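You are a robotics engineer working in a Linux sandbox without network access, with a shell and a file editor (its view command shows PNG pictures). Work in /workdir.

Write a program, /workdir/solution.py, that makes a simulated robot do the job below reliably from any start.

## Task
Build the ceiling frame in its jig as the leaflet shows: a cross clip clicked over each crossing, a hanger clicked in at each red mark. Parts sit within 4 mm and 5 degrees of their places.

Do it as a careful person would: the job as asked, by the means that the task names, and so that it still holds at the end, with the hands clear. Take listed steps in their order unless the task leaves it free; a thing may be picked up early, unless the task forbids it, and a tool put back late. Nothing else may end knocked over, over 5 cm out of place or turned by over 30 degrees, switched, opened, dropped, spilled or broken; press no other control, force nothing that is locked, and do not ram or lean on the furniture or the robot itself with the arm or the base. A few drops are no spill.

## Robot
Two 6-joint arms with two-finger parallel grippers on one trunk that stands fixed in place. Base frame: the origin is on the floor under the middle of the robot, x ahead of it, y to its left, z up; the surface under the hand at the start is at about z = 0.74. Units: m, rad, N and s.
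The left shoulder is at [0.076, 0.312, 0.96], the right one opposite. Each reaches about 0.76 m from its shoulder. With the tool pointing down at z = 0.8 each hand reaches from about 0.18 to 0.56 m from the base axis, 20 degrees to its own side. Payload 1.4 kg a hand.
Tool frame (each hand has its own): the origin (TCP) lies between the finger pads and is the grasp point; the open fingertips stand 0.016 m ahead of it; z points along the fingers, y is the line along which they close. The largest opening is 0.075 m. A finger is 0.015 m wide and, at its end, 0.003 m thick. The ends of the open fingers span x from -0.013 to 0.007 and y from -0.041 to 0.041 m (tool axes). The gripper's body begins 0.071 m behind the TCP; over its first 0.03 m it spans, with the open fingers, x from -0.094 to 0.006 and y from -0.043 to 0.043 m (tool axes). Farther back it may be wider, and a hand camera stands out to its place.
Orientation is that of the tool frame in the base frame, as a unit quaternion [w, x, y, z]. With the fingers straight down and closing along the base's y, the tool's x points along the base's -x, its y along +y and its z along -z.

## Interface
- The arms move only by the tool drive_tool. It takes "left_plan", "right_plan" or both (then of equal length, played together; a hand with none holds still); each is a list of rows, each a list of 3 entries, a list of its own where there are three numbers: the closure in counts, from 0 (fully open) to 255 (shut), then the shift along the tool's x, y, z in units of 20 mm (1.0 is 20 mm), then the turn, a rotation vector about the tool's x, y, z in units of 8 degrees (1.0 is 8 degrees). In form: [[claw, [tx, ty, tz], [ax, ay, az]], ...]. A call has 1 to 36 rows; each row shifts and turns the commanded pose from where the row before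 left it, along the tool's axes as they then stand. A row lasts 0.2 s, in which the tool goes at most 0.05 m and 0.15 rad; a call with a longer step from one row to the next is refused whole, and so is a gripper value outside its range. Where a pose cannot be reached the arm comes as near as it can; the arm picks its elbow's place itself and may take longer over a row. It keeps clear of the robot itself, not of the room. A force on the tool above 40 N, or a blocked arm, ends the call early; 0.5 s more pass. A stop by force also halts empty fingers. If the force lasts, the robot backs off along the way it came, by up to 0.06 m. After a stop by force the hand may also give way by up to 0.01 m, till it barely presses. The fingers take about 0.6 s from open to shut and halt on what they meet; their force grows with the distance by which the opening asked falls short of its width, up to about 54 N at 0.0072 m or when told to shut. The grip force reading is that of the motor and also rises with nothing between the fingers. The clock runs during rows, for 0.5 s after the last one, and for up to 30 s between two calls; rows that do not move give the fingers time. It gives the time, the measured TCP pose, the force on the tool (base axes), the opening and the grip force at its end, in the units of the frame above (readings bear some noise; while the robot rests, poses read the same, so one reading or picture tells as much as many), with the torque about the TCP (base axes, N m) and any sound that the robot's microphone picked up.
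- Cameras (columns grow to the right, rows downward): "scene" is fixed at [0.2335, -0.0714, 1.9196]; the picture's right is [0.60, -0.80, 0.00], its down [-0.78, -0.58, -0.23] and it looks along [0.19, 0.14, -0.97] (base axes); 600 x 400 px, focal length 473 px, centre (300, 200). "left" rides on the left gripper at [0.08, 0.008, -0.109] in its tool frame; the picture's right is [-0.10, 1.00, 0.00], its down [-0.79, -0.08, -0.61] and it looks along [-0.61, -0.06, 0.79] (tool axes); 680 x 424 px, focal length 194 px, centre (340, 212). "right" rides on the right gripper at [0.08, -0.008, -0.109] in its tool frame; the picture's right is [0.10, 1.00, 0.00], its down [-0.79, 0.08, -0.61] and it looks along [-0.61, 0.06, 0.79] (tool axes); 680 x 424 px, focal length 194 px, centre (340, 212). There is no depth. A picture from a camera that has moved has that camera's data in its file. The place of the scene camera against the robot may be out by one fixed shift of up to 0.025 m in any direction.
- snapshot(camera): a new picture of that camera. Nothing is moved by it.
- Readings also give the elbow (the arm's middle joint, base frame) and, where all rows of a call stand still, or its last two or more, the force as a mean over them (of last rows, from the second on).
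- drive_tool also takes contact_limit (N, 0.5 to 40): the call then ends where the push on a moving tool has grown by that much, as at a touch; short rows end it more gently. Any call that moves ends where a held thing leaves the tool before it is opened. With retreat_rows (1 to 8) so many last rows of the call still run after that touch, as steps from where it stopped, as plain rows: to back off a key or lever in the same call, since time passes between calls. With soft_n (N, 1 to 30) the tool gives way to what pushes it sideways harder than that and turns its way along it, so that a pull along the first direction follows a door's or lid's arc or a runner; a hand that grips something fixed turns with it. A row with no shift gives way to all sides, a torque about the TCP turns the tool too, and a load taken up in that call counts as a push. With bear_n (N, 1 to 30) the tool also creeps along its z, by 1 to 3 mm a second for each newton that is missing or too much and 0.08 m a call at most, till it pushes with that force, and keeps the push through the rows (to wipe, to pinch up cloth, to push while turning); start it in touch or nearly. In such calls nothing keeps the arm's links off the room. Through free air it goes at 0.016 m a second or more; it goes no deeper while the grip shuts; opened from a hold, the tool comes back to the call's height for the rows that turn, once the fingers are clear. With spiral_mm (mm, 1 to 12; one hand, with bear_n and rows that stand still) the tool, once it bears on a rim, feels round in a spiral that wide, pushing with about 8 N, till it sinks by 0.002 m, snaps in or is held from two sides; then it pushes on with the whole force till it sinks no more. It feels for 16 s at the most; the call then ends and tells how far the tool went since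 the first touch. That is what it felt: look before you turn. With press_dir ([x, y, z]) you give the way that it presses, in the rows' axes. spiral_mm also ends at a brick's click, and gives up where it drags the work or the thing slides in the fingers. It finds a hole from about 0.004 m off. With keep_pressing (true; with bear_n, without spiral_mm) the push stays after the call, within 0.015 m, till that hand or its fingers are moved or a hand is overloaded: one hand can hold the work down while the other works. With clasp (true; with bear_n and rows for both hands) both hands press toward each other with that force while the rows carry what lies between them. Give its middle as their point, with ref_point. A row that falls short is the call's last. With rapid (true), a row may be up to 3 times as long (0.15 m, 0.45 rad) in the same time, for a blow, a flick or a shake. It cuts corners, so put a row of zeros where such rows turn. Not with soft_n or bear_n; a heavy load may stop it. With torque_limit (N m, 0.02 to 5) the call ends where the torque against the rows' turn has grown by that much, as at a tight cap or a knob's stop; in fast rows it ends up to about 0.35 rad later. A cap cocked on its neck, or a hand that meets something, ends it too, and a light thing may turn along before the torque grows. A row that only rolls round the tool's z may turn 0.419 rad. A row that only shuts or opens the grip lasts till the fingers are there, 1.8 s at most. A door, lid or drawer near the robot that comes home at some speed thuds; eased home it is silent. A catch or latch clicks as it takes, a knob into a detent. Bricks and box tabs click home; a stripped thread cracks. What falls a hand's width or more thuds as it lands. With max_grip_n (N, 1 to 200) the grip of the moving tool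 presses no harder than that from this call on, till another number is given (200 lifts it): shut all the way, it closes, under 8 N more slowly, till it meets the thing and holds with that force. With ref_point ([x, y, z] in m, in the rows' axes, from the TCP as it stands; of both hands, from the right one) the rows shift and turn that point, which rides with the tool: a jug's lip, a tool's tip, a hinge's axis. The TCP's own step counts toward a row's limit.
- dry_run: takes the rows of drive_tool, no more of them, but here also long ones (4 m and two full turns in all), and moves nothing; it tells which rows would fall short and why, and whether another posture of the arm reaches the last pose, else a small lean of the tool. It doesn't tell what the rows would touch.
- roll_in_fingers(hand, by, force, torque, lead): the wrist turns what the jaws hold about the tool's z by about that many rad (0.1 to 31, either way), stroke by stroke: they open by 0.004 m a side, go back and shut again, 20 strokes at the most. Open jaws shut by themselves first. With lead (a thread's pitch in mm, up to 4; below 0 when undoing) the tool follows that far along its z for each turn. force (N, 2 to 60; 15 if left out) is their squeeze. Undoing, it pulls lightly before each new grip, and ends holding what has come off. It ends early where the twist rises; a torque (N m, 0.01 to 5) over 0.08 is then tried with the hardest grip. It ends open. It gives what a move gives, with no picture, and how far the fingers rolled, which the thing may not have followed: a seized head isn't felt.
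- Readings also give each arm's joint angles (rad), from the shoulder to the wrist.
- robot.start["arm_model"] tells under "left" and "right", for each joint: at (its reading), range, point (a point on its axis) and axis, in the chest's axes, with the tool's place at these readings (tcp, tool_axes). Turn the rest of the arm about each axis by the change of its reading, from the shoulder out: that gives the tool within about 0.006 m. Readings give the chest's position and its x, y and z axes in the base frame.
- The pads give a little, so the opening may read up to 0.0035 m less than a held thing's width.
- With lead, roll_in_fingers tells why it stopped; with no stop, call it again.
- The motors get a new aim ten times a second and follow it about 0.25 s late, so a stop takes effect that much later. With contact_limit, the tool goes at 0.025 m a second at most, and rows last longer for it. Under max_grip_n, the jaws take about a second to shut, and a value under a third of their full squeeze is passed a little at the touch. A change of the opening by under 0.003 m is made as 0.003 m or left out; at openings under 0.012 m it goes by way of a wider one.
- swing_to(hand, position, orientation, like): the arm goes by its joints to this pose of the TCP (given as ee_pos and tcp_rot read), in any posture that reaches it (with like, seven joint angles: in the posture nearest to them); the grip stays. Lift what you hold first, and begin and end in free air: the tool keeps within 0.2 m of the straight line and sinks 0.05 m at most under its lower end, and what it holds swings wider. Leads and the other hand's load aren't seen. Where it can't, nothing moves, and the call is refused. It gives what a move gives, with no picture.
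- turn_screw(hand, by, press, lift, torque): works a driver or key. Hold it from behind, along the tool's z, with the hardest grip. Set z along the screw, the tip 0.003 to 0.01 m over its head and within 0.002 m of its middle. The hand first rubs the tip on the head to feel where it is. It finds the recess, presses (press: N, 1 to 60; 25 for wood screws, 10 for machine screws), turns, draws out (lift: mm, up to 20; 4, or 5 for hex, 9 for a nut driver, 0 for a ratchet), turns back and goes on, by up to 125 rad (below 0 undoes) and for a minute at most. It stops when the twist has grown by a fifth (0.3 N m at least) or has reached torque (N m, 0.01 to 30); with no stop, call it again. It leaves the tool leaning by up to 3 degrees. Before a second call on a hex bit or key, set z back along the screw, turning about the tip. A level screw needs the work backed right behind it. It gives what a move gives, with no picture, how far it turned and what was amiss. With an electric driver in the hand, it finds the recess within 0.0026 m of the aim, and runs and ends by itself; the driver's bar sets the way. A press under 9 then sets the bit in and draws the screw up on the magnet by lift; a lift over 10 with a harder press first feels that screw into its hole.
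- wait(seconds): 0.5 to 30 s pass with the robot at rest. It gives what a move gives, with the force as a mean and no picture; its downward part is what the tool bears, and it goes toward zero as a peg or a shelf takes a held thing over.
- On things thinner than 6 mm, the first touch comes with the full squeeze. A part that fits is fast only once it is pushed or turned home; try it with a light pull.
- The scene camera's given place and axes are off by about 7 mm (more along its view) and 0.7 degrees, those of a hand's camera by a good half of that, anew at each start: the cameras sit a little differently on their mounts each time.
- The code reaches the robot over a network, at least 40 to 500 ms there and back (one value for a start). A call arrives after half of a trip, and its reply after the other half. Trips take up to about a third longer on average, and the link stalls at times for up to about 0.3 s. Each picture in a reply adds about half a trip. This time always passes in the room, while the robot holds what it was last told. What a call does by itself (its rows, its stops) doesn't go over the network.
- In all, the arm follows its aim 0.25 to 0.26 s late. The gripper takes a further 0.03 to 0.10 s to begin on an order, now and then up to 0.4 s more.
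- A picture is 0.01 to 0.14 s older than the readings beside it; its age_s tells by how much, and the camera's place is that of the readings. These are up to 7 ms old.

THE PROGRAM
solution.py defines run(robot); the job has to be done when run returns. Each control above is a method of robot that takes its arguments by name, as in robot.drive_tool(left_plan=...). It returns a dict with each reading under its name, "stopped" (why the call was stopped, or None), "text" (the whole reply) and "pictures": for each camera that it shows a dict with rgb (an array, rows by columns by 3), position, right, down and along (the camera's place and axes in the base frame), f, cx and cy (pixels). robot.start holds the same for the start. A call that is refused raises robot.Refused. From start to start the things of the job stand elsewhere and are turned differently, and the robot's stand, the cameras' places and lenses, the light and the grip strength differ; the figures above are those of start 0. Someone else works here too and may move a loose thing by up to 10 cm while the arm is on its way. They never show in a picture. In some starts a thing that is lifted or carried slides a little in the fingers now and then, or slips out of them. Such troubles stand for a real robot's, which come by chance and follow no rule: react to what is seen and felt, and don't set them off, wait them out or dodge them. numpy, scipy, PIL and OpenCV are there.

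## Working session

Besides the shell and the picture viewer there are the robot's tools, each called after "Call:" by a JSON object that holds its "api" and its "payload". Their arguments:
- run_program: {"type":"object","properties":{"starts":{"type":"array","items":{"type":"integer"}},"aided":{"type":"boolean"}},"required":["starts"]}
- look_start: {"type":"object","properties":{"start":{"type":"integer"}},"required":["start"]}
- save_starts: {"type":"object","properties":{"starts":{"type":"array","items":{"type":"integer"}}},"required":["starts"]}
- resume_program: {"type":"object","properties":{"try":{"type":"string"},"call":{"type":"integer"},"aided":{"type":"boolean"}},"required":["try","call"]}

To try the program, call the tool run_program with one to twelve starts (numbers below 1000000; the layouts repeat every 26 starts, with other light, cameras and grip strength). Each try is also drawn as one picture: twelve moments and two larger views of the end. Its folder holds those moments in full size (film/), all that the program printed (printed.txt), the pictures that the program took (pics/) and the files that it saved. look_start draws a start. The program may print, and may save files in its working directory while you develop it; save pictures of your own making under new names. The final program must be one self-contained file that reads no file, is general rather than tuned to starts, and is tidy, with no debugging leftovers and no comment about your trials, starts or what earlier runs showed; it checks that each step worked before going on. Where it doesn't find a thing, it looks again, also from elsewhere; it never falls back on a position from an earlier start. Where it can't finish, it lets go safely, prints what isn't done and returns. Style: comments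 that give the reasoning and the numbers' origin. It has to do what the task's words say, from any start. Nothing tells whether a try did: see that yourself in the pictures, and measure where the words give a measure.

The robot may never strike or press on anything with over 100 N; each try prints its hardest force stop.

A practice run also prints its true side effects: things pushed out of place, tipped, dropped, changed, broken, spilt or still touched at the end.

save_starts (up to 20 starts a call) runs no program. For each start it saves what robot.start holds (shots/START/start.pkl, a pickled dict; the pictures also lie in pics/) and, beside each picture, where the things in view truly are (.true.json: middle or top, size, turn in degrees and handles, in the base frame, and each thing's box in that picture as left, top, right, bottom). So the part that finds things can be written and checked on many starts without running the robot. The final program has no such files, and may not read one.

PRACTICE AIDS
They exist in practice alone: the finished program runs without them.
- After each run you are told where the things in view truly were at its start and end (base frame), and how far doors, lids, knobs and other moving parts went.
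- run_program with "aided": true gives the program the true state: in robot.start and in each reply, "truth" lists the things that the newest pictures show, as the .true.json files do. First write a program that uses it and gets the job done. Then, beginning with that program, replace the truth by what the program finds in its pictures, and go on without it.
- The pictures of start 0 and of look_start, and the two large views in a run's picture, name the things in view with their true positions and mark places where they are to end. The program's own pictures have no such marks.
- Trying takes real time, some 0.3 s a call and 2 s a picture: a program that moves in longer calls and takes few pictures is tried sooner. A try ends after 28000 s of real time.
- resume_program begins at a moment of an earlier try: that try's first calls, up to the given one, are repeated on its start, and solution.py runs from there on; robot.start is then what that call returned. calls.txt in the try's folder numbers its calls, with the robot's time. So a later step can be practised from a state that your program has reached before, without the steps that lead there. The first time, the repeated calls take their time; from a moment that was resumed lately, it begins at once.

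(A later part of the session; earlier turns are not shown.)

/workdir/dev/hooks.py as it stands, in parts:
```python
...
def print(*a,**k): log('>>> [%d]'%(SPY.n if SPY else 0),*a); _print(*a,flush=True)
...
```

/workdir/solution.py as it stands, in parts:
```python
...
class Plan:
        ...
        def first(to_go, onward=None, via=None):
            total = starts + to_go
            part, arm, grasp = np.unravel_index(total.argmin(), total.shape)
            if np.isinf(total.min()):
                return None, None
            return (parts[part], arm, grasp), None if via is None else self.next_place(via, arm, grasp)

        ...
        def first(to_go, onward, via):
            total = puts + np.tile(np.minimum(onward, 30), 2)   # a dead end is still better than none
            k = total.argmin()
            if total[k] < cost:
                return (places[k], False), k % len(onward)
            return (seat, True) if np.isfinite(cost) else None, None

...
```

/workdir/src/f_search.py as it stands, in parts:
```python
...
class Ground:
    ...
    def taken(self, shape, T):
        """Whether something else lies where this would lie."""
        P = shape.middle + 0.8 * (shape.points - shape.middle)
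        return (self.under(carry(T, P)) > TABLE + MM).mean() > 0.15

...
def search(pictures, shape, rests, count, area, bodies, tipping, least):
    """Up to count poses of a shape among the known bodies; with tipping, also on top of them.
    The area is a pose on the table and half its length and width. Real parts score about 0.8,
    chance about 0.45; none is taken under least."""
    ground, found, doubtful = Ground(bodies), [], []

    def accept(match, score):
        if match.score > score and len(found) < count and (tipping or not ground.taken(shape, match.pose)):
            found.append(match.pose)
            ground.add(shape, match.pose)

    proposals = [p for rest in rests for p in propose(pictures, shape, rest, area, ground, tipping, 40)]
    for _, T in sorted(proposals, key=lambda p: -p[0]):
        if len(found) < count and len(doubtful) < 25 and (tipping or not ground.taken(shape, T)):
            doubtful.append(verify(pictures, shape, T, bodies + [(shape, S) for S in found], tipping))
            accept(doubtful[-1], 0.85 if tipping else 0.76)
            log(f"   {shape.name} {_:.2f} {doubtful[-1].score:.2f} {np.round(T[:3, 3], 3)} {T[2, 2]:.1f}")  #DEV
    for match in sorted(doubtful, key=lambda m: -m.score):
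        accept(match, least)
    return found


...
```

```bash
cd /workdir && sed -n 300,600p src/h_job.py; cat dev/hooks.py
```

```text
        self.press(arm.tool @ inv(self.grasp), 0)
        self.release()
        part.lay(Ground(self.bodies(part)).drop(part.kind.shape, place[None])[0])
        if self.sight_part(self.observe(), part, 3, 3) is False:
            raise Lost(part)

    def let_go(self):
        """The last resort: lowers the held part where it is, until it or the hand is about to touch."""
        arm, bodies = self.arm, self.bodies(self.held)
        tools = raised(arm.tool, -np.arange(0, 0.4, 2 * MM)[:, None])
        load = carry(tools @ inv(self.grasp), self.held.kind.shape.points)
        free = np.minimum(hand_room(arm, arm.backward(tools), arm.opening, bodies), room(load, 0, bodies))
        arm.line(tools[np.argmax(free < 3 * MM)], 0.01)
        self.release()

    def rake(self, part, plan):
        """Draws a part under the shut fingertips to where it can be grasped."""
        found = plan.rake(part, self.bodies(part))
        if found is None:
            raise Trouble(f"a {part.kind.shape.name} is out of reach")
        arm, tool, pull = found
        log("rake", part.kind.shape.name, arm.hand, part.middle, lean(tool) / DEG, pull)  #DEV
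        self.use(arm)
        arm.set_opening(0.075)
        self.travel(backed(raised(tool, 25 * MM), 30 * MM), run_up=True)
        before = part.middle
        self.check_around(part)
        tool = pose(part.middle - before) @ tool
        arm.set_opening(0)
        arm.settle(raised(tool, 12 * MM), 2 * MM)
        shares = np.r_[0, 0, np.linspace(0, 1, math.ceil(norm(pull) / 0.006)), 1]
        aims = arm.bearing(pose(np.outer(shares, pull)) @ tool, FINGERTIP, -2.5 * UP + pull / norm(pull))
        arm.play(np.r_[arm.paced(aims[:1], 0.006), aims])
        arm.line(backed(raised(pose(pull) @ tool, 40 * MM), 10 * MM), 0.012)
        part.pose = pose(pull) @ part.pose
        self.find_again(part)

    # -- fitting --

    def seat_now(self, pic, seat):
        """A clip's or hanger's seat as the channels under it lie: they have some play in the jig."""
        shift = np.zeros(3)
        for part in self.parts if self.held.kind.snaps else ():
            if part.seat is not None and not part.kind.snaps and abs((inv(part.seat) @ seat)[1, 3]) < 0.02:
                if self.sight_part(pic, part, 1, 0.4) is False or max(misfit(*part.body, part.seat)) > 5 * MM:
                    part.pose = part.seat
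                moved = (part.pose @ inv(part.seat) @ seat - seat)[:3, 3] * (1, 1, 0)
                across = part.seat[:3, 1]
                shift += across * (moved @ across) if self.held.kind is CLIPS else moved
        return pose(np.clip(shift, -3 * MM, 3 * MM)) @ seat

    def line_up(self, seat, height):
        """Brings the held part over its seat by sight. Gives the seat as it was last seen."""
        arm, part = self.arm, self.held
        for k in range(4):
            pic = self.observe()
            if not self.sight_held(pic, *((1.5, 2) if k else (5, 5))) and k:
                raise Trouble(f"the held {part.kind.shape.name} can't be made out")
            now = self.seat_now(pic, seat)
            side, high = misfit(*part.body, raised(now, height))
            log(f"  aim {np.round(gap(part.pose, raised(now, height)) / np.repeat([MM, DEG], 3), 1)} worst {side / MM:.1f} {high / MM:.1f} seat {np.round(gap(now, seat)[:2] / MM, 1)}")  #DEV
            q = arm.backward((now @ self.grasp)[None])
            if not within_limits(q, 0.2).all() or hand_room(arm, q, arm.opening, self.bodies(part))[0] < -2 * MM:
                raise Trouble(f"a {part.kind.shape.name} has slid in the fingers")
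            if side < 2 * MM and high < 4 * MM or k == 3:
                return now
            arm.settle(raised(now, height) @ self.grasp, 1.5 * MM)

    def pass_rim(self, seat, rim, corner):
        """Works the part past a place where it has less play than the hand's aim is good for.

        It comes down off-centre with one edge dipped, so that this edge is sure to be inside,
        and is pushed over until the edge meets the wall and the rest drops in. Twisting to and
        fro breaks the friction meanwhile, and finds the one degree in which it fits."""
        size = (self.held.kind.shape.hi - self.held.kind.shape.lo)[:2]
        over, depth, tilted, twisted, down, pushed = SWEEP.T
        options = []
        for lead in np.roll([(1, 1), (-1, -1), (1, -1), (-1, 1)], -corner, 0) * (rim.reach > 0):
            moves = np.c_[np.outer(over, lead * rim.reach), np.maximum(rim.height - depth * MM, 0),
                          np.outer(tilted, (lead * rim.dip / size)[::-1] * (-1, 1)), twisted * rim.twist]
            elbow = self.arm.backward(seat @ nudge(np.eye(4), moves) @ self.grasp)[:, 2].min()
            options.append((min(elbow, LOWEST[2] + 0.15), lead, moves))
        _, lead, moves = max(options, key=lambda option: option[0])   # the first corner within easy reach
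        self.work(seat, moves, np.outer(down, -UP) + np.outer(pushed * rim.push, seat[:3, :2] @ lead))
        status(self, seat, f"rim {rim.height / MM:.0f}")  #DEV
        return (self.arm.tool @ inv(self.grasp) - seat)[2, 3] < rim.height - 2.5 * MM

    def push_home(self, seat):
        """Presses the part down, and if it snaps in, harder and harder until that is heard."""
        snaps = self.held.kind.snaps
        for force in (10, 15, 20, 24, 28) if snaps else ():
            if not self.link.snapped:
                self.press(seat, force)
                status(self, seat, f"F {force}")  #DEV
        self.press(seat, 0.5)
        return self.link.snapped or not snaps

    def work_in(self, seat, attempt):
        """From over its seat, takes the part past its rims and home. Resting on the last rim, it
        would be twisted out of the fingers by the push, so it is first seen to be down."""
        *upper, last = self.held.kind.rims
        if not all(self.pass_rim(seat, rim, attempt) for rim in upper):
            return False
        for corner in range(attempt, attempt + 2):
            self.pass_rim(seat, last, corner)
            self.press(seat, 3)
            status(self, seat, "light")  #DEV
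            self.sight_held(self.observe(), 1.5, 3)
            side, high = misfit(*self.held.body, seat)
            log("   seen", np.round(gap(self.held.pose, seat) / np.repeat([MM, DEG], 3), 1), round(side / MM, 1), round(high / MM, 1))  #DEV
            if (self.link.snapped or side < 5 * MM and high < 7 * MM) and self.push_home(seat):
                return True
            if side > 8 * MM or high > last.height + 5 * MM:
                return False
        return False

    def withdraw(self, seat, height):
        """Lifts the part out again with a wiggle: wedged, it would lift the channel from its slots."""
        heights = np.arange((self.arm.tool @ inv(self.grasp) - seat)[2, 3], height, 2 * MM)
        if len(heights) > 1:
            wiggle = np.outer(np.sin(np.arange(len(heights)) * math.pi / 2), (0.7 * MM, 0, 0, 0, 0, 1.5 * DEG))
            self.work(seat, wiggle + np.outer(heights, np.eye(6)[2]), np.zeros((len(heights), 3)))
        self.arm.line(raised(seat, height) @ self.grasp, run_up=True)

    def insert(self, seat):
        kind = self.held.kind
        height = kind.rims[0].height + 8 * MM
        self.travel(raised(seat @ self.grasp, height + 4 * MM), run_up=True)
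        for attempt in range(4):
            now = self.line_up(seat, height)
            mark(self, "aimed")  #DEV
            if self.work_in(now, attempt):
                return self.leave_in(seat)
            self.withdraw(now, height)
        self.doubt_frame = True
        raise Trouble(f"a {kind.shape.name} does not go in")

    def leave_in(self, seat):
        """Lets go of the part in its seat. A snap proves that it is home; a channel is looked at."""
        part = self.held
        part.seat, part.level = seat, True
        self.release()
        part.pose = seat
        if not part.kind.snaps:
            if self.sight_part(self.observe(), part, 2, 1) is False:
                raise Lost(part)
            log("   inspect", np.round(np.array(misfit(*part.body, seat)) / MM, 1))  #DEV
            if max(misfit(*part.body, seat)) > 5 * MM:
                part.seat, part.level = None, False

    # -- the whole job --

    def open_steps(self):
        """The leaflet's steps that are not finished: the kind and the empty seats of each."""
        filled = [part.seat[:3, 3] for part in self.parts if part.seat is not None]
        steps = [(kind, [S for S in self.jig @ np.array(seats) if all(norm(S[:3, 3] - p) > MM for p in filled)])
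                 for kind, seats in STEPS]
        return [step for step in steps if step[1]]

    def fetch(self, kind, seats):
        """Picks up the part of this kind that is easiest to get into one of the seats, or, if no
        grasp reaches any, draws one nearer."""
        loose = [part for part in self.parts if part.kind is kind and part.seat is None]
        if not loose:
            return self.survey()
        # What lies on the jig goes first, as it may be in the way of the others.
        on_jig = [part for part in loose if (np.abs(carry(inv(self.jig), part.middle[None])) < JIG.hi)[0, :2].all()]
        plan = Plan(self.arms, self.jig, kind, seats, self.bodies())
        choice = (plan.choose(on_jig, self.bodies) or plan.choose(loose, self.bodies)
                  or plan.choose(loose, self.bodies, 0.45, 0.5 * MM))
        if choice is None:
            part = min(loose, key=lambda p: p.tried.min() + min(norm(p.middle - a.foot) for a in self.arms))
            part.tried += 0.1
            return self.rake(part, plan)
        part, side, grip = choice
        part.tried[side] += 0.6 * np.exp(-kind.unlike(kind.grasps[grip]) ** 2)
        self.use(self.arms[side])
        log("picking", kind.shape.name, self.arm.hand, part.middle.round(3).tolist(), f"lean {lean(part.pose @ kind.grasps[grip]) / DEG:.0f}", (carry(kind.grasps[grip], PAD[None])[0] / MM).round(), round(kind.widths[grip] / MM))  #DEV
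        self.pick(part, grip)
        log("picked", self.arm.opening, np.round(gap(self.grasp, kind.grasps[grip]) / np.repeat([MM, DEG], 3), 1))  #DEV

    def deliver(self, may_seat):
        """Takes the held part to a seat, or to a place from which it is nearer to one."""
        kind, steps = self.held.kind, self.open_steps()
        seats = next(seats for other, seats in steps if other is kind)
        plan = Plan(self.arms, self.jig, kind, seats, self.bodies(self.held))
        found = plan.destination(self.arm, self.grasp, self.grip, may_seat and steps[0][0] is kind)
        if found is None:
            raise Trouble(f"no place for the held {kind.shape.name}")
        place, final = found
        log("to", "seat" if final else "stopover", ((inv(self.jig) @ place)[:3, 3] / MM).round(), f"up {place[2, 2]:.1f} lean {lean(place @ self.grasp) / DEG:.0f}")  #DEV
        return self.insert(place) if final else self.put_down(place)

    def recover(self, trouble):
        """Gets the hand clear after a trouble, and looks for what is lost."""
        arm, part, lost = self.arm, self.held, getattr(trouble, "part", None)
        if part is not None:
            arm.set_opening(0)    # if the part is gone, this gives the fingers time to show it
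            T = arm.tool @ inv(self.grasp)
            if self.link.snapped:
                self.leave_in(min(self.open_steps()[0][1], key=lambda seat: norm((T - seat)[:3, 3])))
            elif arm.opening < EMPTY:
                part.pose, self.held, lost = T, None, part
        if arm.tool[2, 3] < TABLE + 0.12:
            arm.line(raised(arm.tool, 40 * MM))
        if lost is not None:
            self.find_again(lost)

    def inspect(self):
        """Looks at the frame from three sides. A channel that is out of its slots counts as loose
        again, unless a clip holds it, and a part that is gone is searched for."""
        self.doubt_frame = False
        pictures = self.look_at(self.jig[:3, 3] + 0.07 * UP, 3)
        seated = [part for part in self.parts if part.seat is not None]
        clips = np.array([part.seat[:3, 3] for part in seated if part.kind is CLIPS]).reshape(-1, 3)
        for part in seated:
            match = verify(pictures, part.kind.shape, part.seat, self.bodies(part), tipping=True)
            log("   final", part.kind.shape.name, round(match.score, 2), np.round(np.array(misfit(part.kind.shape, match.pose, part.seat)) / MM, 1))  #DEV
            if not part.kind.snaps and (np.abs(carry(inv(part.seat), clips)[:, 1]) < 0.01).any():
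                continue
            shifted = match.score > THERE and max(misfit(part.kind.shape, match.pose, part.seat)) > 5 * MM
            if 0 < match.score < GONE:
                self.find_again(part)
            elif shifted and not part.kind.snaps:
                part.seat, part.level, part.pose = None, False, match.pose

    def step(self, idle, troubled):
        """Does the next thing; idle steps have passed since a part last went in. True when all is done."""
        if self.held is not None:
            self.deliver(may_seat=not troubled)
        elif self.doubt_frame:
            self.inspect()
        # Parts that are not known of may be in the way, and may be why nothing goes forward.
        elif self.surveys < 3 and len(self.parts) < sum(STOCK.values()) or idle > 6 * (self.surveys + 1):
            self.survey()
        elif self.open_steps():
            self.fetch(*self.open_steps()[0])
        else:
            self.inspect()
            return not self.open_steps()
        return False

    def build(self):
        """Goes on step by step until the frame is built, or until there is no more hope of it."""
        trouble, idle, most = None, 0, 0
        while idle < 40 and self.surveys < 8:
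            last, trouble = trouble, None
            try:
                if last is not None:
                    self.recover(last)
                if self.step(idle, last is not None):
                    return
                mark(self, "stepped")  #DEV
            except (Trouble, ValueError) as caught:   # ValueError: a fit or a plan had nothing to go on
                log(__import__("traceback").format_exc()) if isinstance(caught, ValueError) else 0  #DEV
                print("Trouble:", caught)
                trouble = caught
            seated = sum(part.seat is not None for part in self.parts)
            idle, most = (0, seated) if seated > most else (idle + 1, most)

    def finish(self):
        """Sets down what the hand may still hold, takes it clear, and tells how things stand."""
        for attempt in range(6):
            try:
                if self.held is not None and attempt < 3:
                    self.deliver(may_seat=False)
                elif self.held is not None:
                    self.let_go()
                self.park()
                break
            except (Trouble, ValueError) as caught:
                print("Trouble:", caught)
        if self.jig is None:
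            return print("Not done: the jig was not found.")
        for kind, seats in self.open_steps():
            print(f"Not done: {len(seats)} x {kind.shape.name} missing in the frame.")
        if not self.open_steps():
            print("The frame is built.")


def run(robot):
    job = Job(robot)
    job.build()
    job.finish()
# ================= development hooks =================
import os as _os, sys as _sys, pickle as _pk, time as _time, json as _json, traceback as _tb, resource as _res
np.set_printoptions(precision=2,suppress=True,linewidth=170)
_START=int(_os.getcwd().split('start')[-1].split('_')[0].split('-')[0]) if 'start' in _os.getcwd() else -1
_KINDS={'s':SHORTS,'l':LONGS,'c':CLIPS,'h':HANGERS}
_LOG=open('dev.txt','w'); _print=print
def log(*a): _print(*a,file=_LOG,flush=True)
def print(*a,**k): log('>>> [%d]'%(SPY.n if SPY else 0),*a); _print(*a,flush=True)
class Spy:
    def __init__(s,robot,n0=0):
        s.r=robot; s.start=robot.start; s.n=n0; s.f=open('log.pkl','wb'); s.t0=_time.time(); s.last=robot.start; s.wait_=0; s.truth=None
    def rec(s,*a): _pk.dump(a,s.f); s.f.flush()
    def __getattr__(s,name):
        fn=getattr(s.r,name)
        if name=='Refused': return fn
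        def call(**kw):
            t=_time.time(); o=fn(**kw); s.n+=1; s.wait_+=_time.time()-t
            if name!='snapshot': s.last=o
            s.truth=o.get('truth') or s.truth
            s.rec('call',s.n,name,kw,{k:v for k,v in o.items() if k!='pictures'})
            if name!='snapshot':
                extra=[l for l in o.get('text','').split('\n') if not l.startswith(('t:','left_','right_','chest','left joints','right joints','truth','stops so far'))]
                if extra: log('   [%d]'%s.n,' | '.join(extra)[:250])
            return o
        return call
SPY=None
_look=Arm.look
def _look2(self):
    pic=_look(self); pic.id=SPY.n
    SPY.rec('pic',pic.id,self.hand,cv2.imencode('.png',pic.rgb)[1],pic.tool,pic.mount,pic.opening,self.read_joints); del pic.rgb; return pic
Arm.look=_look2
_locate=locate
def locate(pic,shape,expected,doubt,others=(),*a,**k):
    m=_locate(pic,shape,expected,doubt,others,*a,**k); who=_sys._getframe(1).f_code.co_name
    if SPY and hasattr(pic,'id') and who not in('find_jig','verify','<listcomp>'):
        SPY.rec('fit',pic.id,shape.name,pic.tool,expected,doubt,[(s.name,T) for s,T in others],m.pose,m.score,m.seen,m.odd,who)
        e=gap(m.pose,expected)
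        if m.seen: log('      #%d %s %s sc %.2f seen %.2f odd %.1f'%(pic.id,who,shape.name,m.score,m.seen,m.odd),np.round(e[:3]*1000,1),np.round(e[3:]/DEG,1))
    return m
def mark(job,tag):
    st=dict(n=SPY.n,surveys=job.surveys,jig=job.jig,leaflet=job.leaflet,parts=[dict(p.__dict__,kind=p.kind.shape.name[0]) for p in job.parts],grasp=job.grasp,grip=job.grip,arm=job.arms.index(job.arm),
            held=job.parts.index(job.held) if job.held else None,arms=[{k:v for k,v in a.__dict__.items() if k!='link'} for a in job.arms])
    _pk.dump(st,open('ck%d.pkl'%SPY.n,'wb'))
    log('== call %d t %.0f real %.0f (calls %.0f cpu %.0f, %d MB): %s, seated %d/%d'%(SPY.n,SPY.last['t'],_time.time()-SPY.t0,SPY.wait_,_time.process_time(),_res.getrusage(0).ru_maxrss/1024,tag,sum(p.seat is not None for p in job.parts),len(job.parts)))
    if tag in('surveyed','found again') and SPY.truth:
        try: log('   truth err',[(p.kind.shape.name[0],round(1000*min(norm(np.array(t['centre'])-p.middle) for t in SPY.truth))) for p in job.parts])
        except Exception: pass
def restore(job,path):
    st=_pk.load(open(path,'rb')); job.jig,job.leaflet,job.grasp,job.grip=st['jig'],st['leaflet'],st['grasp'],st['grip']; job.parts=[]; job.surveys=st['surveys']; job.arm=job.arms[st['arm']]
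    for d in st['parts']:
        p=Part(_KINDS[d['kind']],d['pose']); p.__dict__.update(d,kind=p.kind); job.parts.append(p)
    job.held=None if st['held'] is None else job.parts[st['held']]
    for a,d in zip(job.arms,st['arms']): a.__dict__.update(d)
    SPY.n=st['n']
_Job=Job; CK=[None]
def Job(robot):
    global SPY
    SPY=Spy(robot); job=_Job(SPY)
    if CK[0]: restore(job,'/workdir/runs/'+CK[0])
    return job
def status(job,seat,tag):
    a=job.arm; T=a.tool@inv(job.grasp); e=gap(T,seat); F=np.array(a.reading('force')); M=np.array(a.reading('torque'))+np.cross(a.tool[:3,3]-T[:3,3],[0,0,F[2]])
    log('  ',tag,'[%d]'%SPY.n,np.round(e[:3]*1000,1),np.round(e[3:]/DEG,1),'F',F,'M',np.round(M,2),a.opening); return e
_run=run
def run(robot):
    try: _run(robot)
    except BaseException: log(_tb.format_exc()); raise
_drive=Link.move
def _drive2(self,call,**arguments):
    if SPY and (SPY.n>CAP[0] or _time.time()-SPY.t0>CAP[1]): raise SystemExit('dev cap')
    return _drive(self,call,**arguments)
Link.move=_drive2; CAP=[1500,6000]
```

```bash
cd /workdir && python - <<'E'
p='src/f_search.py'
s=open(p).read()
old="""    for match in sorted(doubtful, key=lambda m: -m.score):
        accept(match, least)
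"""
new="""    # A pose on top of a known part borrows that part's edges, so one on the bare table goes first.
    for match in sorted(doubtful, key=lambda m: 0.08 * ground.taken(shape, m.pose) - m.score):
        accept(match, least)
"""
assert old in s
open(p,'w').write(s.replace(old,new))
E
cp -r src dev/src_ctx11a
python build.py final && awk 'length>120' solution.py | wc -l && grep -n "DEV\|log(\|mark(\|status(\|open(" solution.py | head; wc -l solution.py; python -m pyflakes solution.py 2>/dev/null | head; export OMP_NUM_THREADS=1 OPENBLAS_NUM_THREADS=1; time python -c "import solution"; ls runs | tail -15
```

```text
0
287:        g = np.log(rgb.astype(np.float32) + 20)
2015 solution.py
018_start46
018_start47
018_start50
018_start51
019_start26
019_start34
019_start37
019_start42
019_start53
019_start54
019_start57
019_start58
019_start62
019_start73
020_start37
real	0m1.721s
user	0m1.545s
sys	0m0.176s
```

Call:
{"api": "run_program", "payload": {"starts": [29,30,33,35,52,63,68,72,88,99]}}

```text
start 29: the program ran to its end; ended at 917 s after 496 calls; force stops 0; side effects: none; picture: runs/021_start29/film.png
truly, at the start (base frame, m): short ceiling channel middle [0.385, 0.348, 0.749], turned 3.0 degrees; short ceiling channel middle [0.329, 0.44, 0.749], turned 178.0 degrees; short ceiling channel middle [0.316, 0.593, 0.749], turned 165.0 degrees; long ceiling channel middle [0.365, -0.175, 0.749], turned -1.0 degrees; long ceiling channel middle [0.441, -0.252, 0.749], turned 176.0 degrees; gold cross clip middle [0.6, 0.407, 0.755], turned 171.0 degrees; gold cross clip middle [0.543, 0.233, 0.755], turned 2.0 degrees; gold cross clip middle [0.515, 0.172, 0.755], turned -18.0 degrees; gold cross clip middle [0.519, 0.026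, 0.755], turned -93.0 degrees; gold cross clip middle [0.53, -0.061, 0.755], turned 0.0 degrees; gold cross clip middle [0.535, -0.125, 0.755], turned 5.0 degrees; ceiling hanger middle [0.285, -0.35, 0.753], turned -138.0 degrees; ceiling hanger middle [0.271, -0.458, 0.753], turned -52.0 degrees; ceiling hanger middle [0.368, -0.436, 0.753], turned 97.0 degrees; ceiling hanger middle [0.587, -0.375, 0.753], turned 141.0 degrees
truly, at the end (base frame, m): short ceiling channel middle [0.336, 0.2, 0.761], turned 0.0 degrees; short ceiling channel middle [0.335, -0.05, 0.761], turned -180.0 degrees; short ceiling channel middle [0.335, 0.075, 0.761], turned -180.0 degrees; long ceiling channel middle [0.275, 0.075, 0.779], turned 90.0 degrees; long ceiling channel middle [0.395, 0.075, 0.779], turned -90.0 degrees; gold cross clip middle [0.396, 0.2, 0.775], turned 180.0 degrees; gold cross clip middle [0.275, 0.075, 0.775], turned -1.0 degrees; gold cross clip middle [0.275, -0.05, 0.775], turned -1.0 degrees; gold cross clip middle [0.276, 0.2, 0.775], turned 179.0 degrees; gold cross clip middle [0.395, 0.075, 0.775], turned 1.0 degrees; gold cross clip middle [0.395, -0.05, 0.775], turned 1.0 degrees; ceiling hanger middle [0.275, 0.137, 0.825], turned 90.0 degrees; ceiling hanger middle [0.395, 0.138, 0.825], turned 90.0 degrees; ceiling hanger middle [0.275, 0.012, 0.825], turned -90.0 degrees; ceiling hanger middle [0.395, 0.013, 0.825], turned -90.0 degrees
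The frame is built.

start 30: the program ran to its end; ended at 1245 s after 691 calls; force stops 0; side effects: none; picture: runs/021_start30/film.png
truly, at the start (base frame, m): short ceiling channel middle [0.398, 0.277, 0.749], turned -3.0 degrees; short ceiling channel middle [0.381, 0.35, 0.749], turned -1.0 degrees; short ceiling channel middle [0.415, 0.494, 0.749], turned 145.0 degrees; long ceiling channel middle [0.435, -0.226, 0.749], turned 0.0 degrees; long ceiling channel middle [0.43, -0.298, 0.749], turned 3.0 degrees; gold cross clip middle [0.647, 0.289, 0.755], turned 172.0 degrees; gold cross clip middle [0.579, 0.287, 0.755], turned 91.0 degrees; gold cross clip middle [0.604, 0.084, 0.755], turned -11.0 degrees; gold cross clip middle [0.605, -0.007, 0.755], turned -12.0 degrees; gold cross clip middle [0.561, -0.105, 0.755], turned 57.0 degrees; gold cross clip middle [0.585, -0.175, 0.755], turned 5.0 degrees; ceiling hanger middle [0.292, -0.482, 0.753], turned 164.0 degrees; ceiling hanger middle [0.333, -0.381, 0.753], turned -2.0 degrees; ceiling hanger middle [0.455, -0.499, 0.753], turned 29.0 degrees; ceiling hanger middle [0.46, -0.396, 0.753], turned -30.0 degrees
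truly, at the end (base frame, m): short ceiling channel middle [0.384, -0.099, 0.761], turned 0.0 degrees; short ceiling channel middle [0.385, 0.15, 0.761], turned 0.0 degrees; short ceiling channel middle [0.384, 0.026, 0.761], turned -180.0 degrees; long ceiling channel middle [0.325, 0.025, 0.779], turned 90.0 degrees; long ceiling channel middle [0.444, 0.026, 0.779], turned 90.0 degrees; gold cross clip middle [0.445, 0.15, 0.775], turned -1.0 degrees; gold cross clip middle [0.324, -0.099, 0.775], turned -1.0 degrees; gold cross clip middle [0.325, 0.15, 0.775], turned 180.0 degrees; gold cross clip middle [0.444, 0.026, 0.775], turned 180.0 degrees; gold cross clip middle [0.324, 0.026, 0.775], turned -180.0 degrees; gold cross clip middle [0.444, -0.099, 0.775], turned 0.0 degrees; ceiling hanger middle [0.324, -0.038, 0.825], turned -90.0 degrees; ceiling hanger middle [0.444, -0.037, 0.825], turned 89.0 degrees; ceiling hanger middle [0.325, 0.087, 0.825], turned -90.0 degrees; ceiling hanger middle [0.445, 0.088, 0.825], turned -90.0 degrees
Trouble: a hanger is not where it was
Trouble: the hand does not get to its place
Trouble: the fingers did not close on a hanger
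Trouble: a hanger is not where it was
Trouble: stopped in row 2 (right hand): the held thing left the tool; the commanded pose is now the measured one
The frame is built.

start 33: the program ran to its end; ended at 1089 s after 598 calls; force stops 0; side effects: none; picture: runs/021_start33/film.png
truly, at the start (base frame, m): short ceiling channel middle [0.384, 0.431, 0.749], turned 1.0 degrees; short ceiling channel middle [0.391, 0.508, 0.749], turned 5.0 degrees; short ceiling channel middle [0.377, 0.662, 0.749], turned -41.0 degrees; long ceiling channel middle [0.414, -0.061, 0.749], turned 3.0 degrees; long ceiling channel middle [0.392, -0.15, 0.749], turned 1.0 degrees; gold cross clip middle [0.568, 0.435, 0.755], turned -144.0 degrees; gold cross clip middle [0.601, 0.36, 0.755], turned -85.0 degrees; gold cross clip middle [0.615, 0.282, 0.755], turned 21.0 degrees; gold cross clip middle [0.598, 0.212, 0.755], turned -164.0 degrees; gold cross clip middle [0.605, 0.107, 0.755], turned 39.0 degrees; gold cross clip middle [0.643, -0.137, 0.755], turned -62.0 degrees; ceiling hanger middle [0.316, -0.315, 0.753], turned -99.0 degrees; ceiling hanger middle [0.378, -0.274, 0.753], turned 88.0 degrees; ceiling hanger middle [0.452, -0.252, 0.753], turned 82.0 degrees; ceiling hanger middle [0.585, -0.25, 0.753], turned -16.0 degrees
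truly, at the end (base frame, m): short ceiling channel middle [0.385, 0.299, 0.761], turned 0.0 degrees; short ceiling channel middle [0.385, 0.175, 0.761], turned 0.0 degrees; short ceiling channel middle [0.385, 0.05, 0.761], turned 180.0 degrees; long ceiling channel middle [0.325, 0.176, 0.779], turned -90.0 degrees; long ceiling channel middle [0.445, 0.175, 0.779], turned -90.0 degrees; gold cross clip middle [0.325, 0.05, 0.775], turned -1.0 degrees; gold cross clip middle [0.325, 0.175, 0.775], turned 180.0 degrees; gold cross clip middle [0.445, 0.176, 0.775], turned -180.0 degrees; gold cross clip middle [0.325, 0.299, 0.775], turned -180.0 degrees; gold cross clip middle [0.445, 0.05, 0.775], turned -1.0 degrees; gold cross clip middle [0.445, 0.299, 0.775], turned 180.0 degrees; ceiling hanger middle [0.325, 0.113, 0.825], turned -90.0 degrees; ceiling hanger middle [0.445, 0.113, 0.825], turned 91.0 degrees; ceiling hanger middle [0.445, 0.238, 0.825], turned 90.0 degrees; ceiling hanger middle [0.325, 0.238, 0.825], turned 91.0 degrees
Trouble: the fingers did not close on a hanger
The frame is built.

start 35: the program ran to its end; ended at 924 s after 514 calls; force stops 0; side effects: none; picture: runs/021_start35/film.png
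truly, at the start (base frame, m): short ceiling channel middle [0.297, 0.335, 0.749], turned -1.0 degrees; short ceiling channel middle [0.299, 0.405, 0.749], turned 1.0 degrees; short ceiling channel middle [0.364, 0.527, 0.749], turned -11.0 degrees; long ceiling channel middle [0.373, -0.187, 0.749], turned 0.0 degrees; long ceiling channel middle [0.356, -0.255, 0.749], turned 0.0 degrees; gold cross clip middle [0.638, 0.326, 0.755], turned -119.0 degrees; gold cross clip middle [0.528, 0.306, 0.755], turned -169.0 degrees; gold cross clip middle [0.532, 0.142, 0.755], turned 24.0 degrees; gold cross clip middle [0.545, 0.074, 0.755], turned -179.0 degrees; gold cross clip middle [0.545, 0.007, 0.755], turned -125.0 degrees; gold cross clip middle [0.572, -0.099, 0.755], turned 13.0 degrees; ceiling hanger middle [0.283, -0.461, 0.753], turned -16.0 degrees; ceiling hanger middle [0.301, -0.363, 0.753], turned -104.0 degrees; ceiling hanger middle [0.393, -0.361, 0.753], turned -151.0 degrees; ceiling hanger middle [0.534, -0.36, 0.753], turned -52.0 degrees; leaflet middle [0.72, 0.047, 0.873], turned -90.0 degrees
truly, at the end (base frame, m): short ceiling channel middle [0.335, -0.05, 0.761], turned 0.0 degrees; short ceiling channel middle [0.335, 0.201, 0.761], turned 0.0 degrees; short ceiling channel middle [0.335, 0.075, 0.761], turned 0.0 degrees; long ceiling channel middle [0.275, 0.076, 0.779], turned 90.0 degrees; long ceiling channel middle [0.395, 0.076, 0.779], turned 90.0 degrees; gold cross clip middle [0.395, 0.076, 0.775], turned 180.0 degrees; gold cross clip middle [0.275, -0.05, 0.775], turned 180.0 degrees; gold cross clip middle [0.275, 0.075, 0.775], turned 0.0 degrees; gold cross clip middle [0.275, 0.201, 0.775], turned 180.0 degrees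; gold cross clip middle [0.395, -0.05, 0.775], turned 179.0 degrees; gold cross clip middle [0.395, 0.201, 0.775], turned -1.0 degrees; ceiling hanger middle [0.395, 0.138, 0.825], turned 90.0 degrees; ceiling hanger middle [0.275, 0.013, 0.825], turned -90.0 degrees; ceiling hanger middle [0.395, 0.013, 0.825], turned -90.0 degrees; ceiling hanger middle [0.275, 0.138, 0.825], turned 90.0 degrees
Trouble: no room for the planned grip
The frame is built.

start 52: the program ran to its end; ended at 1249 s after 649 calls; force stops 0; side effects: none; picture: runs/021_start52/film.png
truly, at the start (base frame, m): short ceiling channel middle [0.416, 0.362, 0.749], turned 2.0 degrees; short ceiling channel middle [0.547, 0.457, 0.749], turned 4.0 degrees; short ceiling channel middle [0.398, 0.575, 0.749], turned -23.0 degrees; long ceiling channel middle [0.453, -0.115, 0.749], turned 172.0 degrees; long ceiling channel middle [0.443, -0.219, 0.749], turned -5.0 degrees; gold cross clip middle [0.614, 0.365, 0.755], turned -84.0 degrees; gold cross clip middle [0.641, 0.269, 0.755], turned -32.0 degrees; gold cross clip middle [0.64, 0.162, 0.755], turned 19.0 degrees; gold cross clip middle [0.63, 0.09, 0.755], turned 16.0 degrees; gold cross clip middle [0.636, -0.01, 0.755], turned 3.0 degrees; gold cross clip middle [0.734, -0.083, 0.755], turned -179.0 degrees; ceiling hanger middle [0.357, -0.317, 0.753], turned -167.0 degrees; ceiling hanger middle [0.408, -0.42, 0.753], turned -138.0 degrees; ceiling hanger middle [0.468, -0.387, 0.753], turned 80.0 degrees; ceiling hanger middle [0.722, -0.264, 0.753], turned 28.0 degrees
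truly, at the end (base frame, m): short ceiling channel middle [0.434, 0.0, 0.761], turned 0.0 degrees; short ceiling channel middle [0.435, 0.249, 0.761], turned 0.0 degrees; short ceiling channel middle [0.435, 0.126, 0.761], turned 0.0 degrees; long ceiling channel middle [0.495, 0.126, 0.779], turned 90.0 degrees; long ceiling channel middle [0.375, 0.126, 0.779], turned 90.0 degrees; gold cross clip middle [0.374, 0.0, 0.775], turned 179.0 degrees; gold cross clip middle [0.375, 0.125, 0.775], turned -180.0 degrees; gold cross clip middle [0.375, 0.249, 0.775], turned 0.0 degrees; gold cross clip middle [0.495, 0.249, 0.775], turned 180.0 degrees; gold cross clip middle [0.495, 0.126, 0.775], turned -1.0 degrees; gold cross clip middle [0.494, 0.001, 0.775], turned -179.0 degrees; ceiling hanger middle [0.375, 0.063, 0.825], turned -90.0 degrees; ceiling hanger middle [0.495, 0.063, 0.825], turned -90.0 degrees; ceiling hanger middle [0.495, 0.188, 0.825], turned -90.0 degrees; ceiling hanger middle [0.375, 0.188, 0.825], turned 90.0 degrees
Trouble: the fingers did not close on a short channel
Trouble: no room for the planned grip
Trouble: no room for the planned grip
The frame is built.

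start 63: the program ran to its end; ended at 1270 s after 676 calls; force stops 0; side effects: none; picture: runs/021_start63/film.png
truly, at the start (base frame, m): short ceiling channel middle [0.452, 0.259, 0.749], turned 1.0 degrees; short ceiling channel middle [0.52, 0.346, 0.749], turned 3.0 degrees; short ceiling channel middle [0.508, 0.491, 0.749], turned -23.0 degrees; long ceiling channel middle [0.465, -0.225, 0.749], turned -1.0 degrees; long ceiling channel middle [0.449, -0.298, 0.749], turned 0.0 degrees; gold cross clip middle [0.687, 0.294, 0.755], turned 135.0 degrees; gold cross clip middle [0.645, 0.203, 0.755], turned -44.0 degrees; gold cross clip middle [0.674, 0.013, 0.755], turned -81.0 degrees; gold cross clip middle [0.625, 0.09, 0.755], turned -98.0 degrees; gold cross clip middle [0.669, -0.107, 0.755], turned 169.0 degrees; gold cross clip middle [0.631, -0.174, 0.755], turned -3.0 degrees; ceiling hanger middle [0.335, -0.379, 0.753], turned -17.0 degrees; ceiling hanger middle [0.401, -0.443, 0.753], turned 154.0 degrees; ceiling hanger middle [0.499, -0.434, 0.753], turned -119.0 degrees; ceiling hanger middle [0.644, -0.416, 0.753], turned 36.0 degrees
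truly, at the end (base frame, m): short ceiling channel middle [0.435, -0.1, 0.761], turned 0.0 degrees; short ceiling channel middle [0.435, 0.151, 0.761], turned 0.0 degrees; short ceiling channel middle [0.435, 0.026, 0.761], turned 0.0 degrees; long ceiling channel middle [0.495, 0.025, 0.779], turned 90.0 degrees; long ceiling channel middle [0.375, 0.024, 0.779], turned 90.0 degrees; gold cross clip middle [0.495, 0.151, 0.775], turned 0.0 degrees; gold cross clip middle [0.375, 0.151, 0.775], turned 179.0 degrees; gold cross clip middle [0.495, 0.026, 0.775], turned 179.0 degrees; gold cross clip middle [0.375, -0.1, 0.775], turned 180.0 degrees; gold cross clip middle [0.495, -0.1, 0.775], turned 180.0 degrees; gold cross clip middle [0.375, 0.026, 0.775], turned -179.0 degrees; ceiling hanger middle [0.375, -0.038, 0.825], turned -90.0 degrees; ceiling hanger middle [0.495, -0.038, 0.825], turned 90.0 degrees; ceiling hanger middle [0.495, 0.087, 0.825], turned -88.0 degrees; ceiling hanger middle [0.375, 0.087, 0.825], turned 90.0 degrees
Trouble: stopped in row 6 (left hand): the held thing left the tool; the commanded pose is now the measured one
Trouble: stopped in row 1 (left hand): the held thing left the tool; the commanded pose is now the measured one
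Trouble: stopped in row 1 (left hand): the held thing left the tool; the commanded pose is now the measured one
The frame is built.

start 68: the program ran to its end; ended at 980 s after 551 calls; force stops 0; side effects: none; picture: runs/021_start68/film.png
truly, at the start (base frame, m): short ceiling channel middle [0.453, 0.368, 0.749], turned 4.0 degrees; short ceiling channel middle [0.488, 0.489, 0.749], turned -5.0 degrees; short ceiling channel middle [0.475, 0.579, 0.749], turned -7.0 degrees; long ceiling channel middle [0.465, -0.134, 0.749], turned -1.0 degrees; long ceiling channel middle [0.555, -0.272, 0.749], turned 178.0 degrees; gold cross clip middle [0.649, 0.382, 0.755], turned -94.0 degrees; gold cross clip middle [0.639, 0.255, 0.755], turned -6.0 degrees; gold cross clip middle [0.669, 0.182, 0.755], turned 61.0 degrees; gold cross clip middle [0.674, 0.085, 0.755], turned -29.0 degrees; gold cross clip middle [0.633, 0.007, 0.755], turned -96.0 degrees; gold cross clip middle [0.641, -0.062, 0.755], turned -17.0 degrees; ceiling hanger middle [0.296, -0.256, 0.753], turned -1.0 degrees; ceiling hanger middle [0.332, -0.371, 0.753], turned -140.0 degrees; ceiling hanger middle [0.445, -0.386, 0.753], turned 73.0 degrees; ceiling hanger middle [0.635, -0.405, 0.753], turned 141.0 degrees
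truly, at the end (base frame, m): short ceiling channel middle [0.435, 0.251, 0.761], turned 0.0 degrees; short ceiling channel middle [0.435, 0.125, 0.761], turned 0.0 degrees; short ceiling channel middle [0.435, 0.001, 0.761], turned 0.0 degrees; long ceiling channel middle [0.495, 0.126, 0.779], turned -90.0 degrees; long ceiling channel middle [0.375, 0.126, 0.779], turned -90.0 degrees; gold cross clip middle [0.375, 0.001, 0.775], turned 179.0 degrees; gold cross clip middle [0.375, 0.125, 0.775], turned 179.0 degrees; gold cross clip middle [0.375, 0.251, 0.775], turned -1.0 degrees; gold cross clip middle [0.495, 0.251, 0.775], turned -180.0 degrees; gold cross clip middle [0.495, 0.001, 0.775], turned 179.0 degrees; gold cross clip middle [0.495, 0.125, 0.775], turned 0.0 degrees; ceiling hanger middle [0.375, 0.188, 0.825], turned -90.0 degrees; ceiling hanger middle [0.495, 0.063, 0.825], turned -89.0 degrees; ceiling hanger middle [0.375, 0.063, 0.825], turned 90.0 degrees; ceiling hanger middle [0.495, 0.188, 0.825], turned 90.0 degrees
The frame is built.

start 72: the program ran to its end; ended at 2354 s after 922 calls; force stops 0; side effects: none; picture: runs/021_start72/film.png
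truly, at the start (base frame, m): short ceiling channel middle [0.42, 0.212, 0.749], turned 4.0 degrees; short ceiling channel middle [0.45, 0.35, 0.749], turned 2.0 degrees; short ceiling channel middle [0.435, 0.493, 0.749], turned -149.0 degrees; long ceiling channel middle [0.465, -0.275, 0.749], turned -1.0 degrees; long ceiling channel middle [0.443, -0.344, 0.749], turned 0.0 degrees; gold cross clip middle [0.593, 0.247, 0.755], turned 55.0 degrees; gold cross clip middle [0.651, 0.154, 0.755], turned -126.0 degrees; gold cross clip middle [0.63, 0.0, 0.755], turned 129.0 degrees; gold cross clip middle [0.64, -0.077, 0.755], turned -7.0 degrees; gold cross clip middle [0.638, -0.152, 0.755], turned 158.0 degrees; gold cross clip middle [0.649, -0.226, 0.755], turned 1.0 degrees; ceiling hanger middle [0.371, -0.505, 0.753], turned -167.0 degrees; ceiling hanger middle [0.36, -0.416, 0.753], turned -10.0 degrees; ceiling hanger middle [0.496, -0.57, 0.753], turned -88.0 degrees; ceiling hanger middle [0.637, -0.517, 0.753], turned 13.0 degrees
truly, at the end (base frame, m): short ceiling channel middle [0.436, 0.1, 0.761], turned 0.0 degrees; short ceiling channel middle [0.435, -0.024, 0.761], turned 0.0 degrees; short ceiling channel middle [0.435, -0.149, 0.761], turned -180.0 degrees; long ceiling channel middle [0.495, -0.025, 0.779], turned 90.0 degrees; long ceiling channel middle [0.375, -0.025, 0.779], turned 90.0 degrees; gold cross clip middle [0.375, -0.024, 0.775], turned 0.0 degrees; gold cross clip middle [0.375, -0.149, 0.775], turned 180.0 degrees; gold cross clip middle [0.495, -0.024, 0.775], turned -1.0 degrees; gold cross clip middle [0.496, 0.1, 0.775], turned 0.0 degrees; gold cross clip middle [0.495, -0.149, 0.775], turned 0.0 degrees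; gold cross clip middle [0.376, 0.1, 0.775], turned 1.0 degrees; ceiling hanger middle [0.495, -0.087, 0.825], turned -90.0 degrees; ceiling hanger middle [0.495, 0.038, 0.825], turned -91.0 degrees; ceiling hanger middle [0.375, -0.087, 0.825], turned -90.0 degrees; ceiling hanger middle [0.376, 0.038, 0.825], turned -90.0 degrees
Trouble: a short channel is not where it was
Trouble: a hanger is not where it was
Trouble: the hand does not get to its place
Trouble: the fingers did not close on a hanger
Trouble: the fingers did not close on a hanger
Trouble: stopped in row 9 (right hand): the held thing left the tool; the commanded pose is now the measured one
The frame is built.

start 88: the program ran to its end; ended at 1454 s after 785 calls; force stops 0; side effects: none; picture: runs/021_start88/film.png
truly, at the start (base frame, m): short ceiling channel middle [0.418, 0.375, 0.749], turned 2.0 degrees; short ceiling channel middle [0.459, 0.488, 0.749], turned 4.0 degrees; short ceiling channel middle [0.447, 0.638, 0.749], turned 38.0 degrees; long ceiling channel middle [0.458, -0.118, 0.749], turned 2.0 degrees; long ceiling channel middle [0.44, -0.213, 0.749], turned 4.0 degrees; gold cross clip middle [0.613, 0.395, 0.755], turned 53.0 degrees; gold cross clip middle [0.634, 0.246, 0.755], turned 164.0 degrees; gold cross clip middle [0.622, 0.172, 0.755], turned 0.0 degrees; gold cross clip middle [0.655, 0.04, 0.755], turned 172.0 degrees; gold cross clip middle [0.657, -0.028, 0.755], turned 44.0 degrees; gold cross clip middle [0.785, -0.103, 0.755], turned -102.0 degrees; ceiling hanger middle [0.322, -0.334, 0.753], turned 162.0 degrees; ceiling hanger middle [0.465, -0.308, 0.753], turned -18.0 degrees; ceiling hanger middle [0.569, -0.346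, 0.753], turned 131.0 degrees; ceiling hanger middle [0.665, -0.275, 0.792], turned -117.0 degrees
truly, at the end (base frame, m): short ceiling channel middle [0.436, 0.0, 0.761], turned 0.0 degrees; short ceiling channel middle [0.435, 0.126, 0.761], turned 0.0 degrees; short ceiling channel middle [0.435, 0.25, 0.761], turned 0.0 degrees; long ceiling channel middle [0.375, 0.125, 0.779], turned 90.0 degrees; long ceiling channel middle [0.495, 0.126, 0.779], turned 90.0 degrees; gold cross clip middle [0.376, 0.0, 0.775], turned -1.0 degrees; gold cross clip middle [0.375, 0.125, 0.775], turned 180.0 degrees; gold cross clip middle [0.375, 0.25, 0.775], turned 0.0 degrees; gold cross clip middle [0.495, 0.126, 0.775], turned 0.0 degrees; gold cross clip middle [0.495, 0.251, 0.775], turned 0.0 degrees; gold cross clip middle [0.496, 0.001, 0.775], turned 179.0 degrees; ceiling hanger middle [0.375, 0.063, 0.825], turned 90.0 degrees; ceiling hanger middle [0.375, 0.188, 0.825], turned 90.0 degrees; ceiling hanger middle [0.495, 0.063, 0.825], turned -89.0 degrees; ceiling hanger middle [0.495, 0.188, 0.825], turned -90.0 degrees
The frame is built.

start 99: the program ran to its end; ended at 1336 s after 649 calls; force stops 0; side effects: none; picture: runs/021_start99/film.png
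truly, at the start (base frame, m): short ceiling channel middle [0.428, 0.367, 0.749], turned -2.0 degrees; short ceiling channel middle [0.447, 0.448, 0.749], turned -2.0 degrees; short ceiling channel middle [0.42, 0.626, 0.749], turned 83.0 degrees; long ceiling channel middle [0.45, -0.121, 0.749], turned -4.0 degrees; long ceiling channel middle [0.473, -0.202, 0.749], turned 1.0 degrees; gold cross clip middle [0.638, 0.323, 0.755], turned -18.0 degrees; gold cross clip middle [0.668, 0.256, 0.755], turned 158.0 degrees; gold cross clip middle [0.665, 0.167, 0.755], turned 22.0 degrees; gold cross clip middle [0.668, 0.09, 0.755], turned -90.0 degrees; gold cross clip middle [0.666, -0.043, 0.755], turned 124.0 degrees; gold cross clip middle [0.702, -0.198, 0.755], turned 110.0 degrees; ceiling hanger middle [0.381, -0.365, 0.753], turned 93.0 degrees; ceiling hanger middle [0.43, -0.284, 0.753], turned -20.0 degrees; ceiling hanger middle [0.552, -0.319, 0.753], turned 96.0 degrees; ceiling hanger middle [0.628, -0.3, 0.753], turned 45.0 degrees
truly, at the end (base frame, m): short ceiling channel middle [0.435, 0.249, 0.761], turned 0.0 degrees; short ceiling channel middle [0.435, 0.126, 0.761], turned 0.0 degrees; short ceiling channel middle [0.435, 0.0, 0.761], turned 0.0 degrees; long ceiling channel middle [0.495, 0.125, 0.779], turned -90.0 degrees; long ceiling channel middle [0.375, 0.126, 0.779], turned 90.0 degrees; gold cross clip middle [0.375, -0.001, 0.775], turned 0.0 degrees; gold cross clip middle [0.375, 0.125, 0.775], turned 179.0 degrees; gold cross clip middle [0.495, 0.126, 0.775], turned 0.0 degrees; gold cross clip middle [0.495, 0.0, 0.775], turned -1.0 degrees; gold cross clip middle [0.495, 0.249, 0.775], turned 180.0 degrees; gold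 cross clip middle [0.375, 0.249, 0.775], turned 179.0 degrees; ceiling hanger middle [0.495, 0.188, 0.825], turned -90.0 degrees; ceiling hanger middle [0.375, 0.063, 0.825], turned 91.0 degrees; ceiling hanger middle [0.495, 0.063, 0.825], turned -89.0 degrees; ceiling hanger middle [0.375, 0.188, 0.825], turned 91.0 degrees
The frame is built.
```

```bash
cd /workdir && cp solution.py dev/final_021.py && ls runs/021_start72 runs/021_start72/film | head -40; ls runs/021_start72/pics | wc -l
```

```text
runs/021_start72:
calls.txt
film
film.png
pics
printed.txt
solution.py

runs/021_start72/film:
00_0s.png
01_54s.png
02_127s.png
03_219s.png
04_347s.png
05_536s.png
06_832s.png
07_1027s.png
08_1268s.png
09_1569s.png
10_1935s.png
11_2354s.png
560
```

View /workdir/runs/021_start72/film.png

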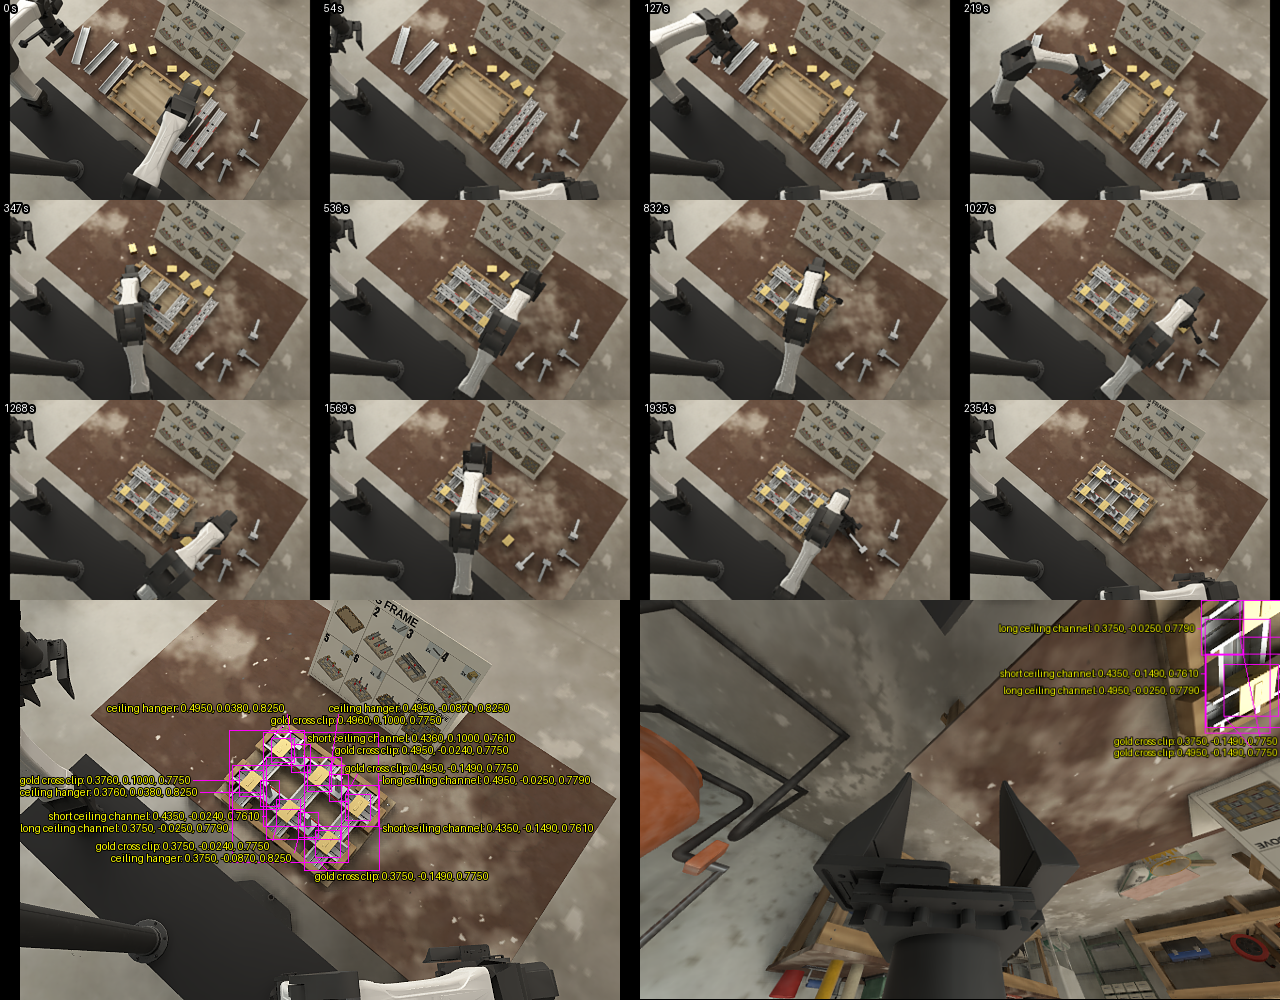

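```bash
cd /workdir && head -5 runs/021_start72/calls.txt | cut -c1-250; python - <<'E'
import re
L=open('/workdir/runs/021_start72/calls.txt').read().split('\n')
print(len(L))
E
sed -n 330,345p runs/021_start72/calls.txt | cut -c1-200; ls runs/021_start72/pics | sed -n 1,6p
```

```text
1 2.6 s drive_tool
2 3.9 s drive_tool
3 4.4 s snapshot
4 7.4 s drive_tool
5 8.0 s snapshot
923
330 780.8 s snapshot
331 783.5 s drive_tool
332 785.6 s drive_tool
333 787.5 s drive_tool
334 789.0 s drive_tool
335 789.5 s snapshot
336 795.3 s drive_tool
337 795.8 s snapshot
338 798.8 s drive_tool
339 800.2 s drive_tool
340 801.6 s drive_tool
341 803.2 s drive_tool
342 805.2 s drive_tool
343 805.8 s snapshot
344 807.8 s drive_tool
345 813.1 s drive_tool
000_left.json
000_left.png
000_right.json
000_right.png
000_scene.json
000_scene.png
```

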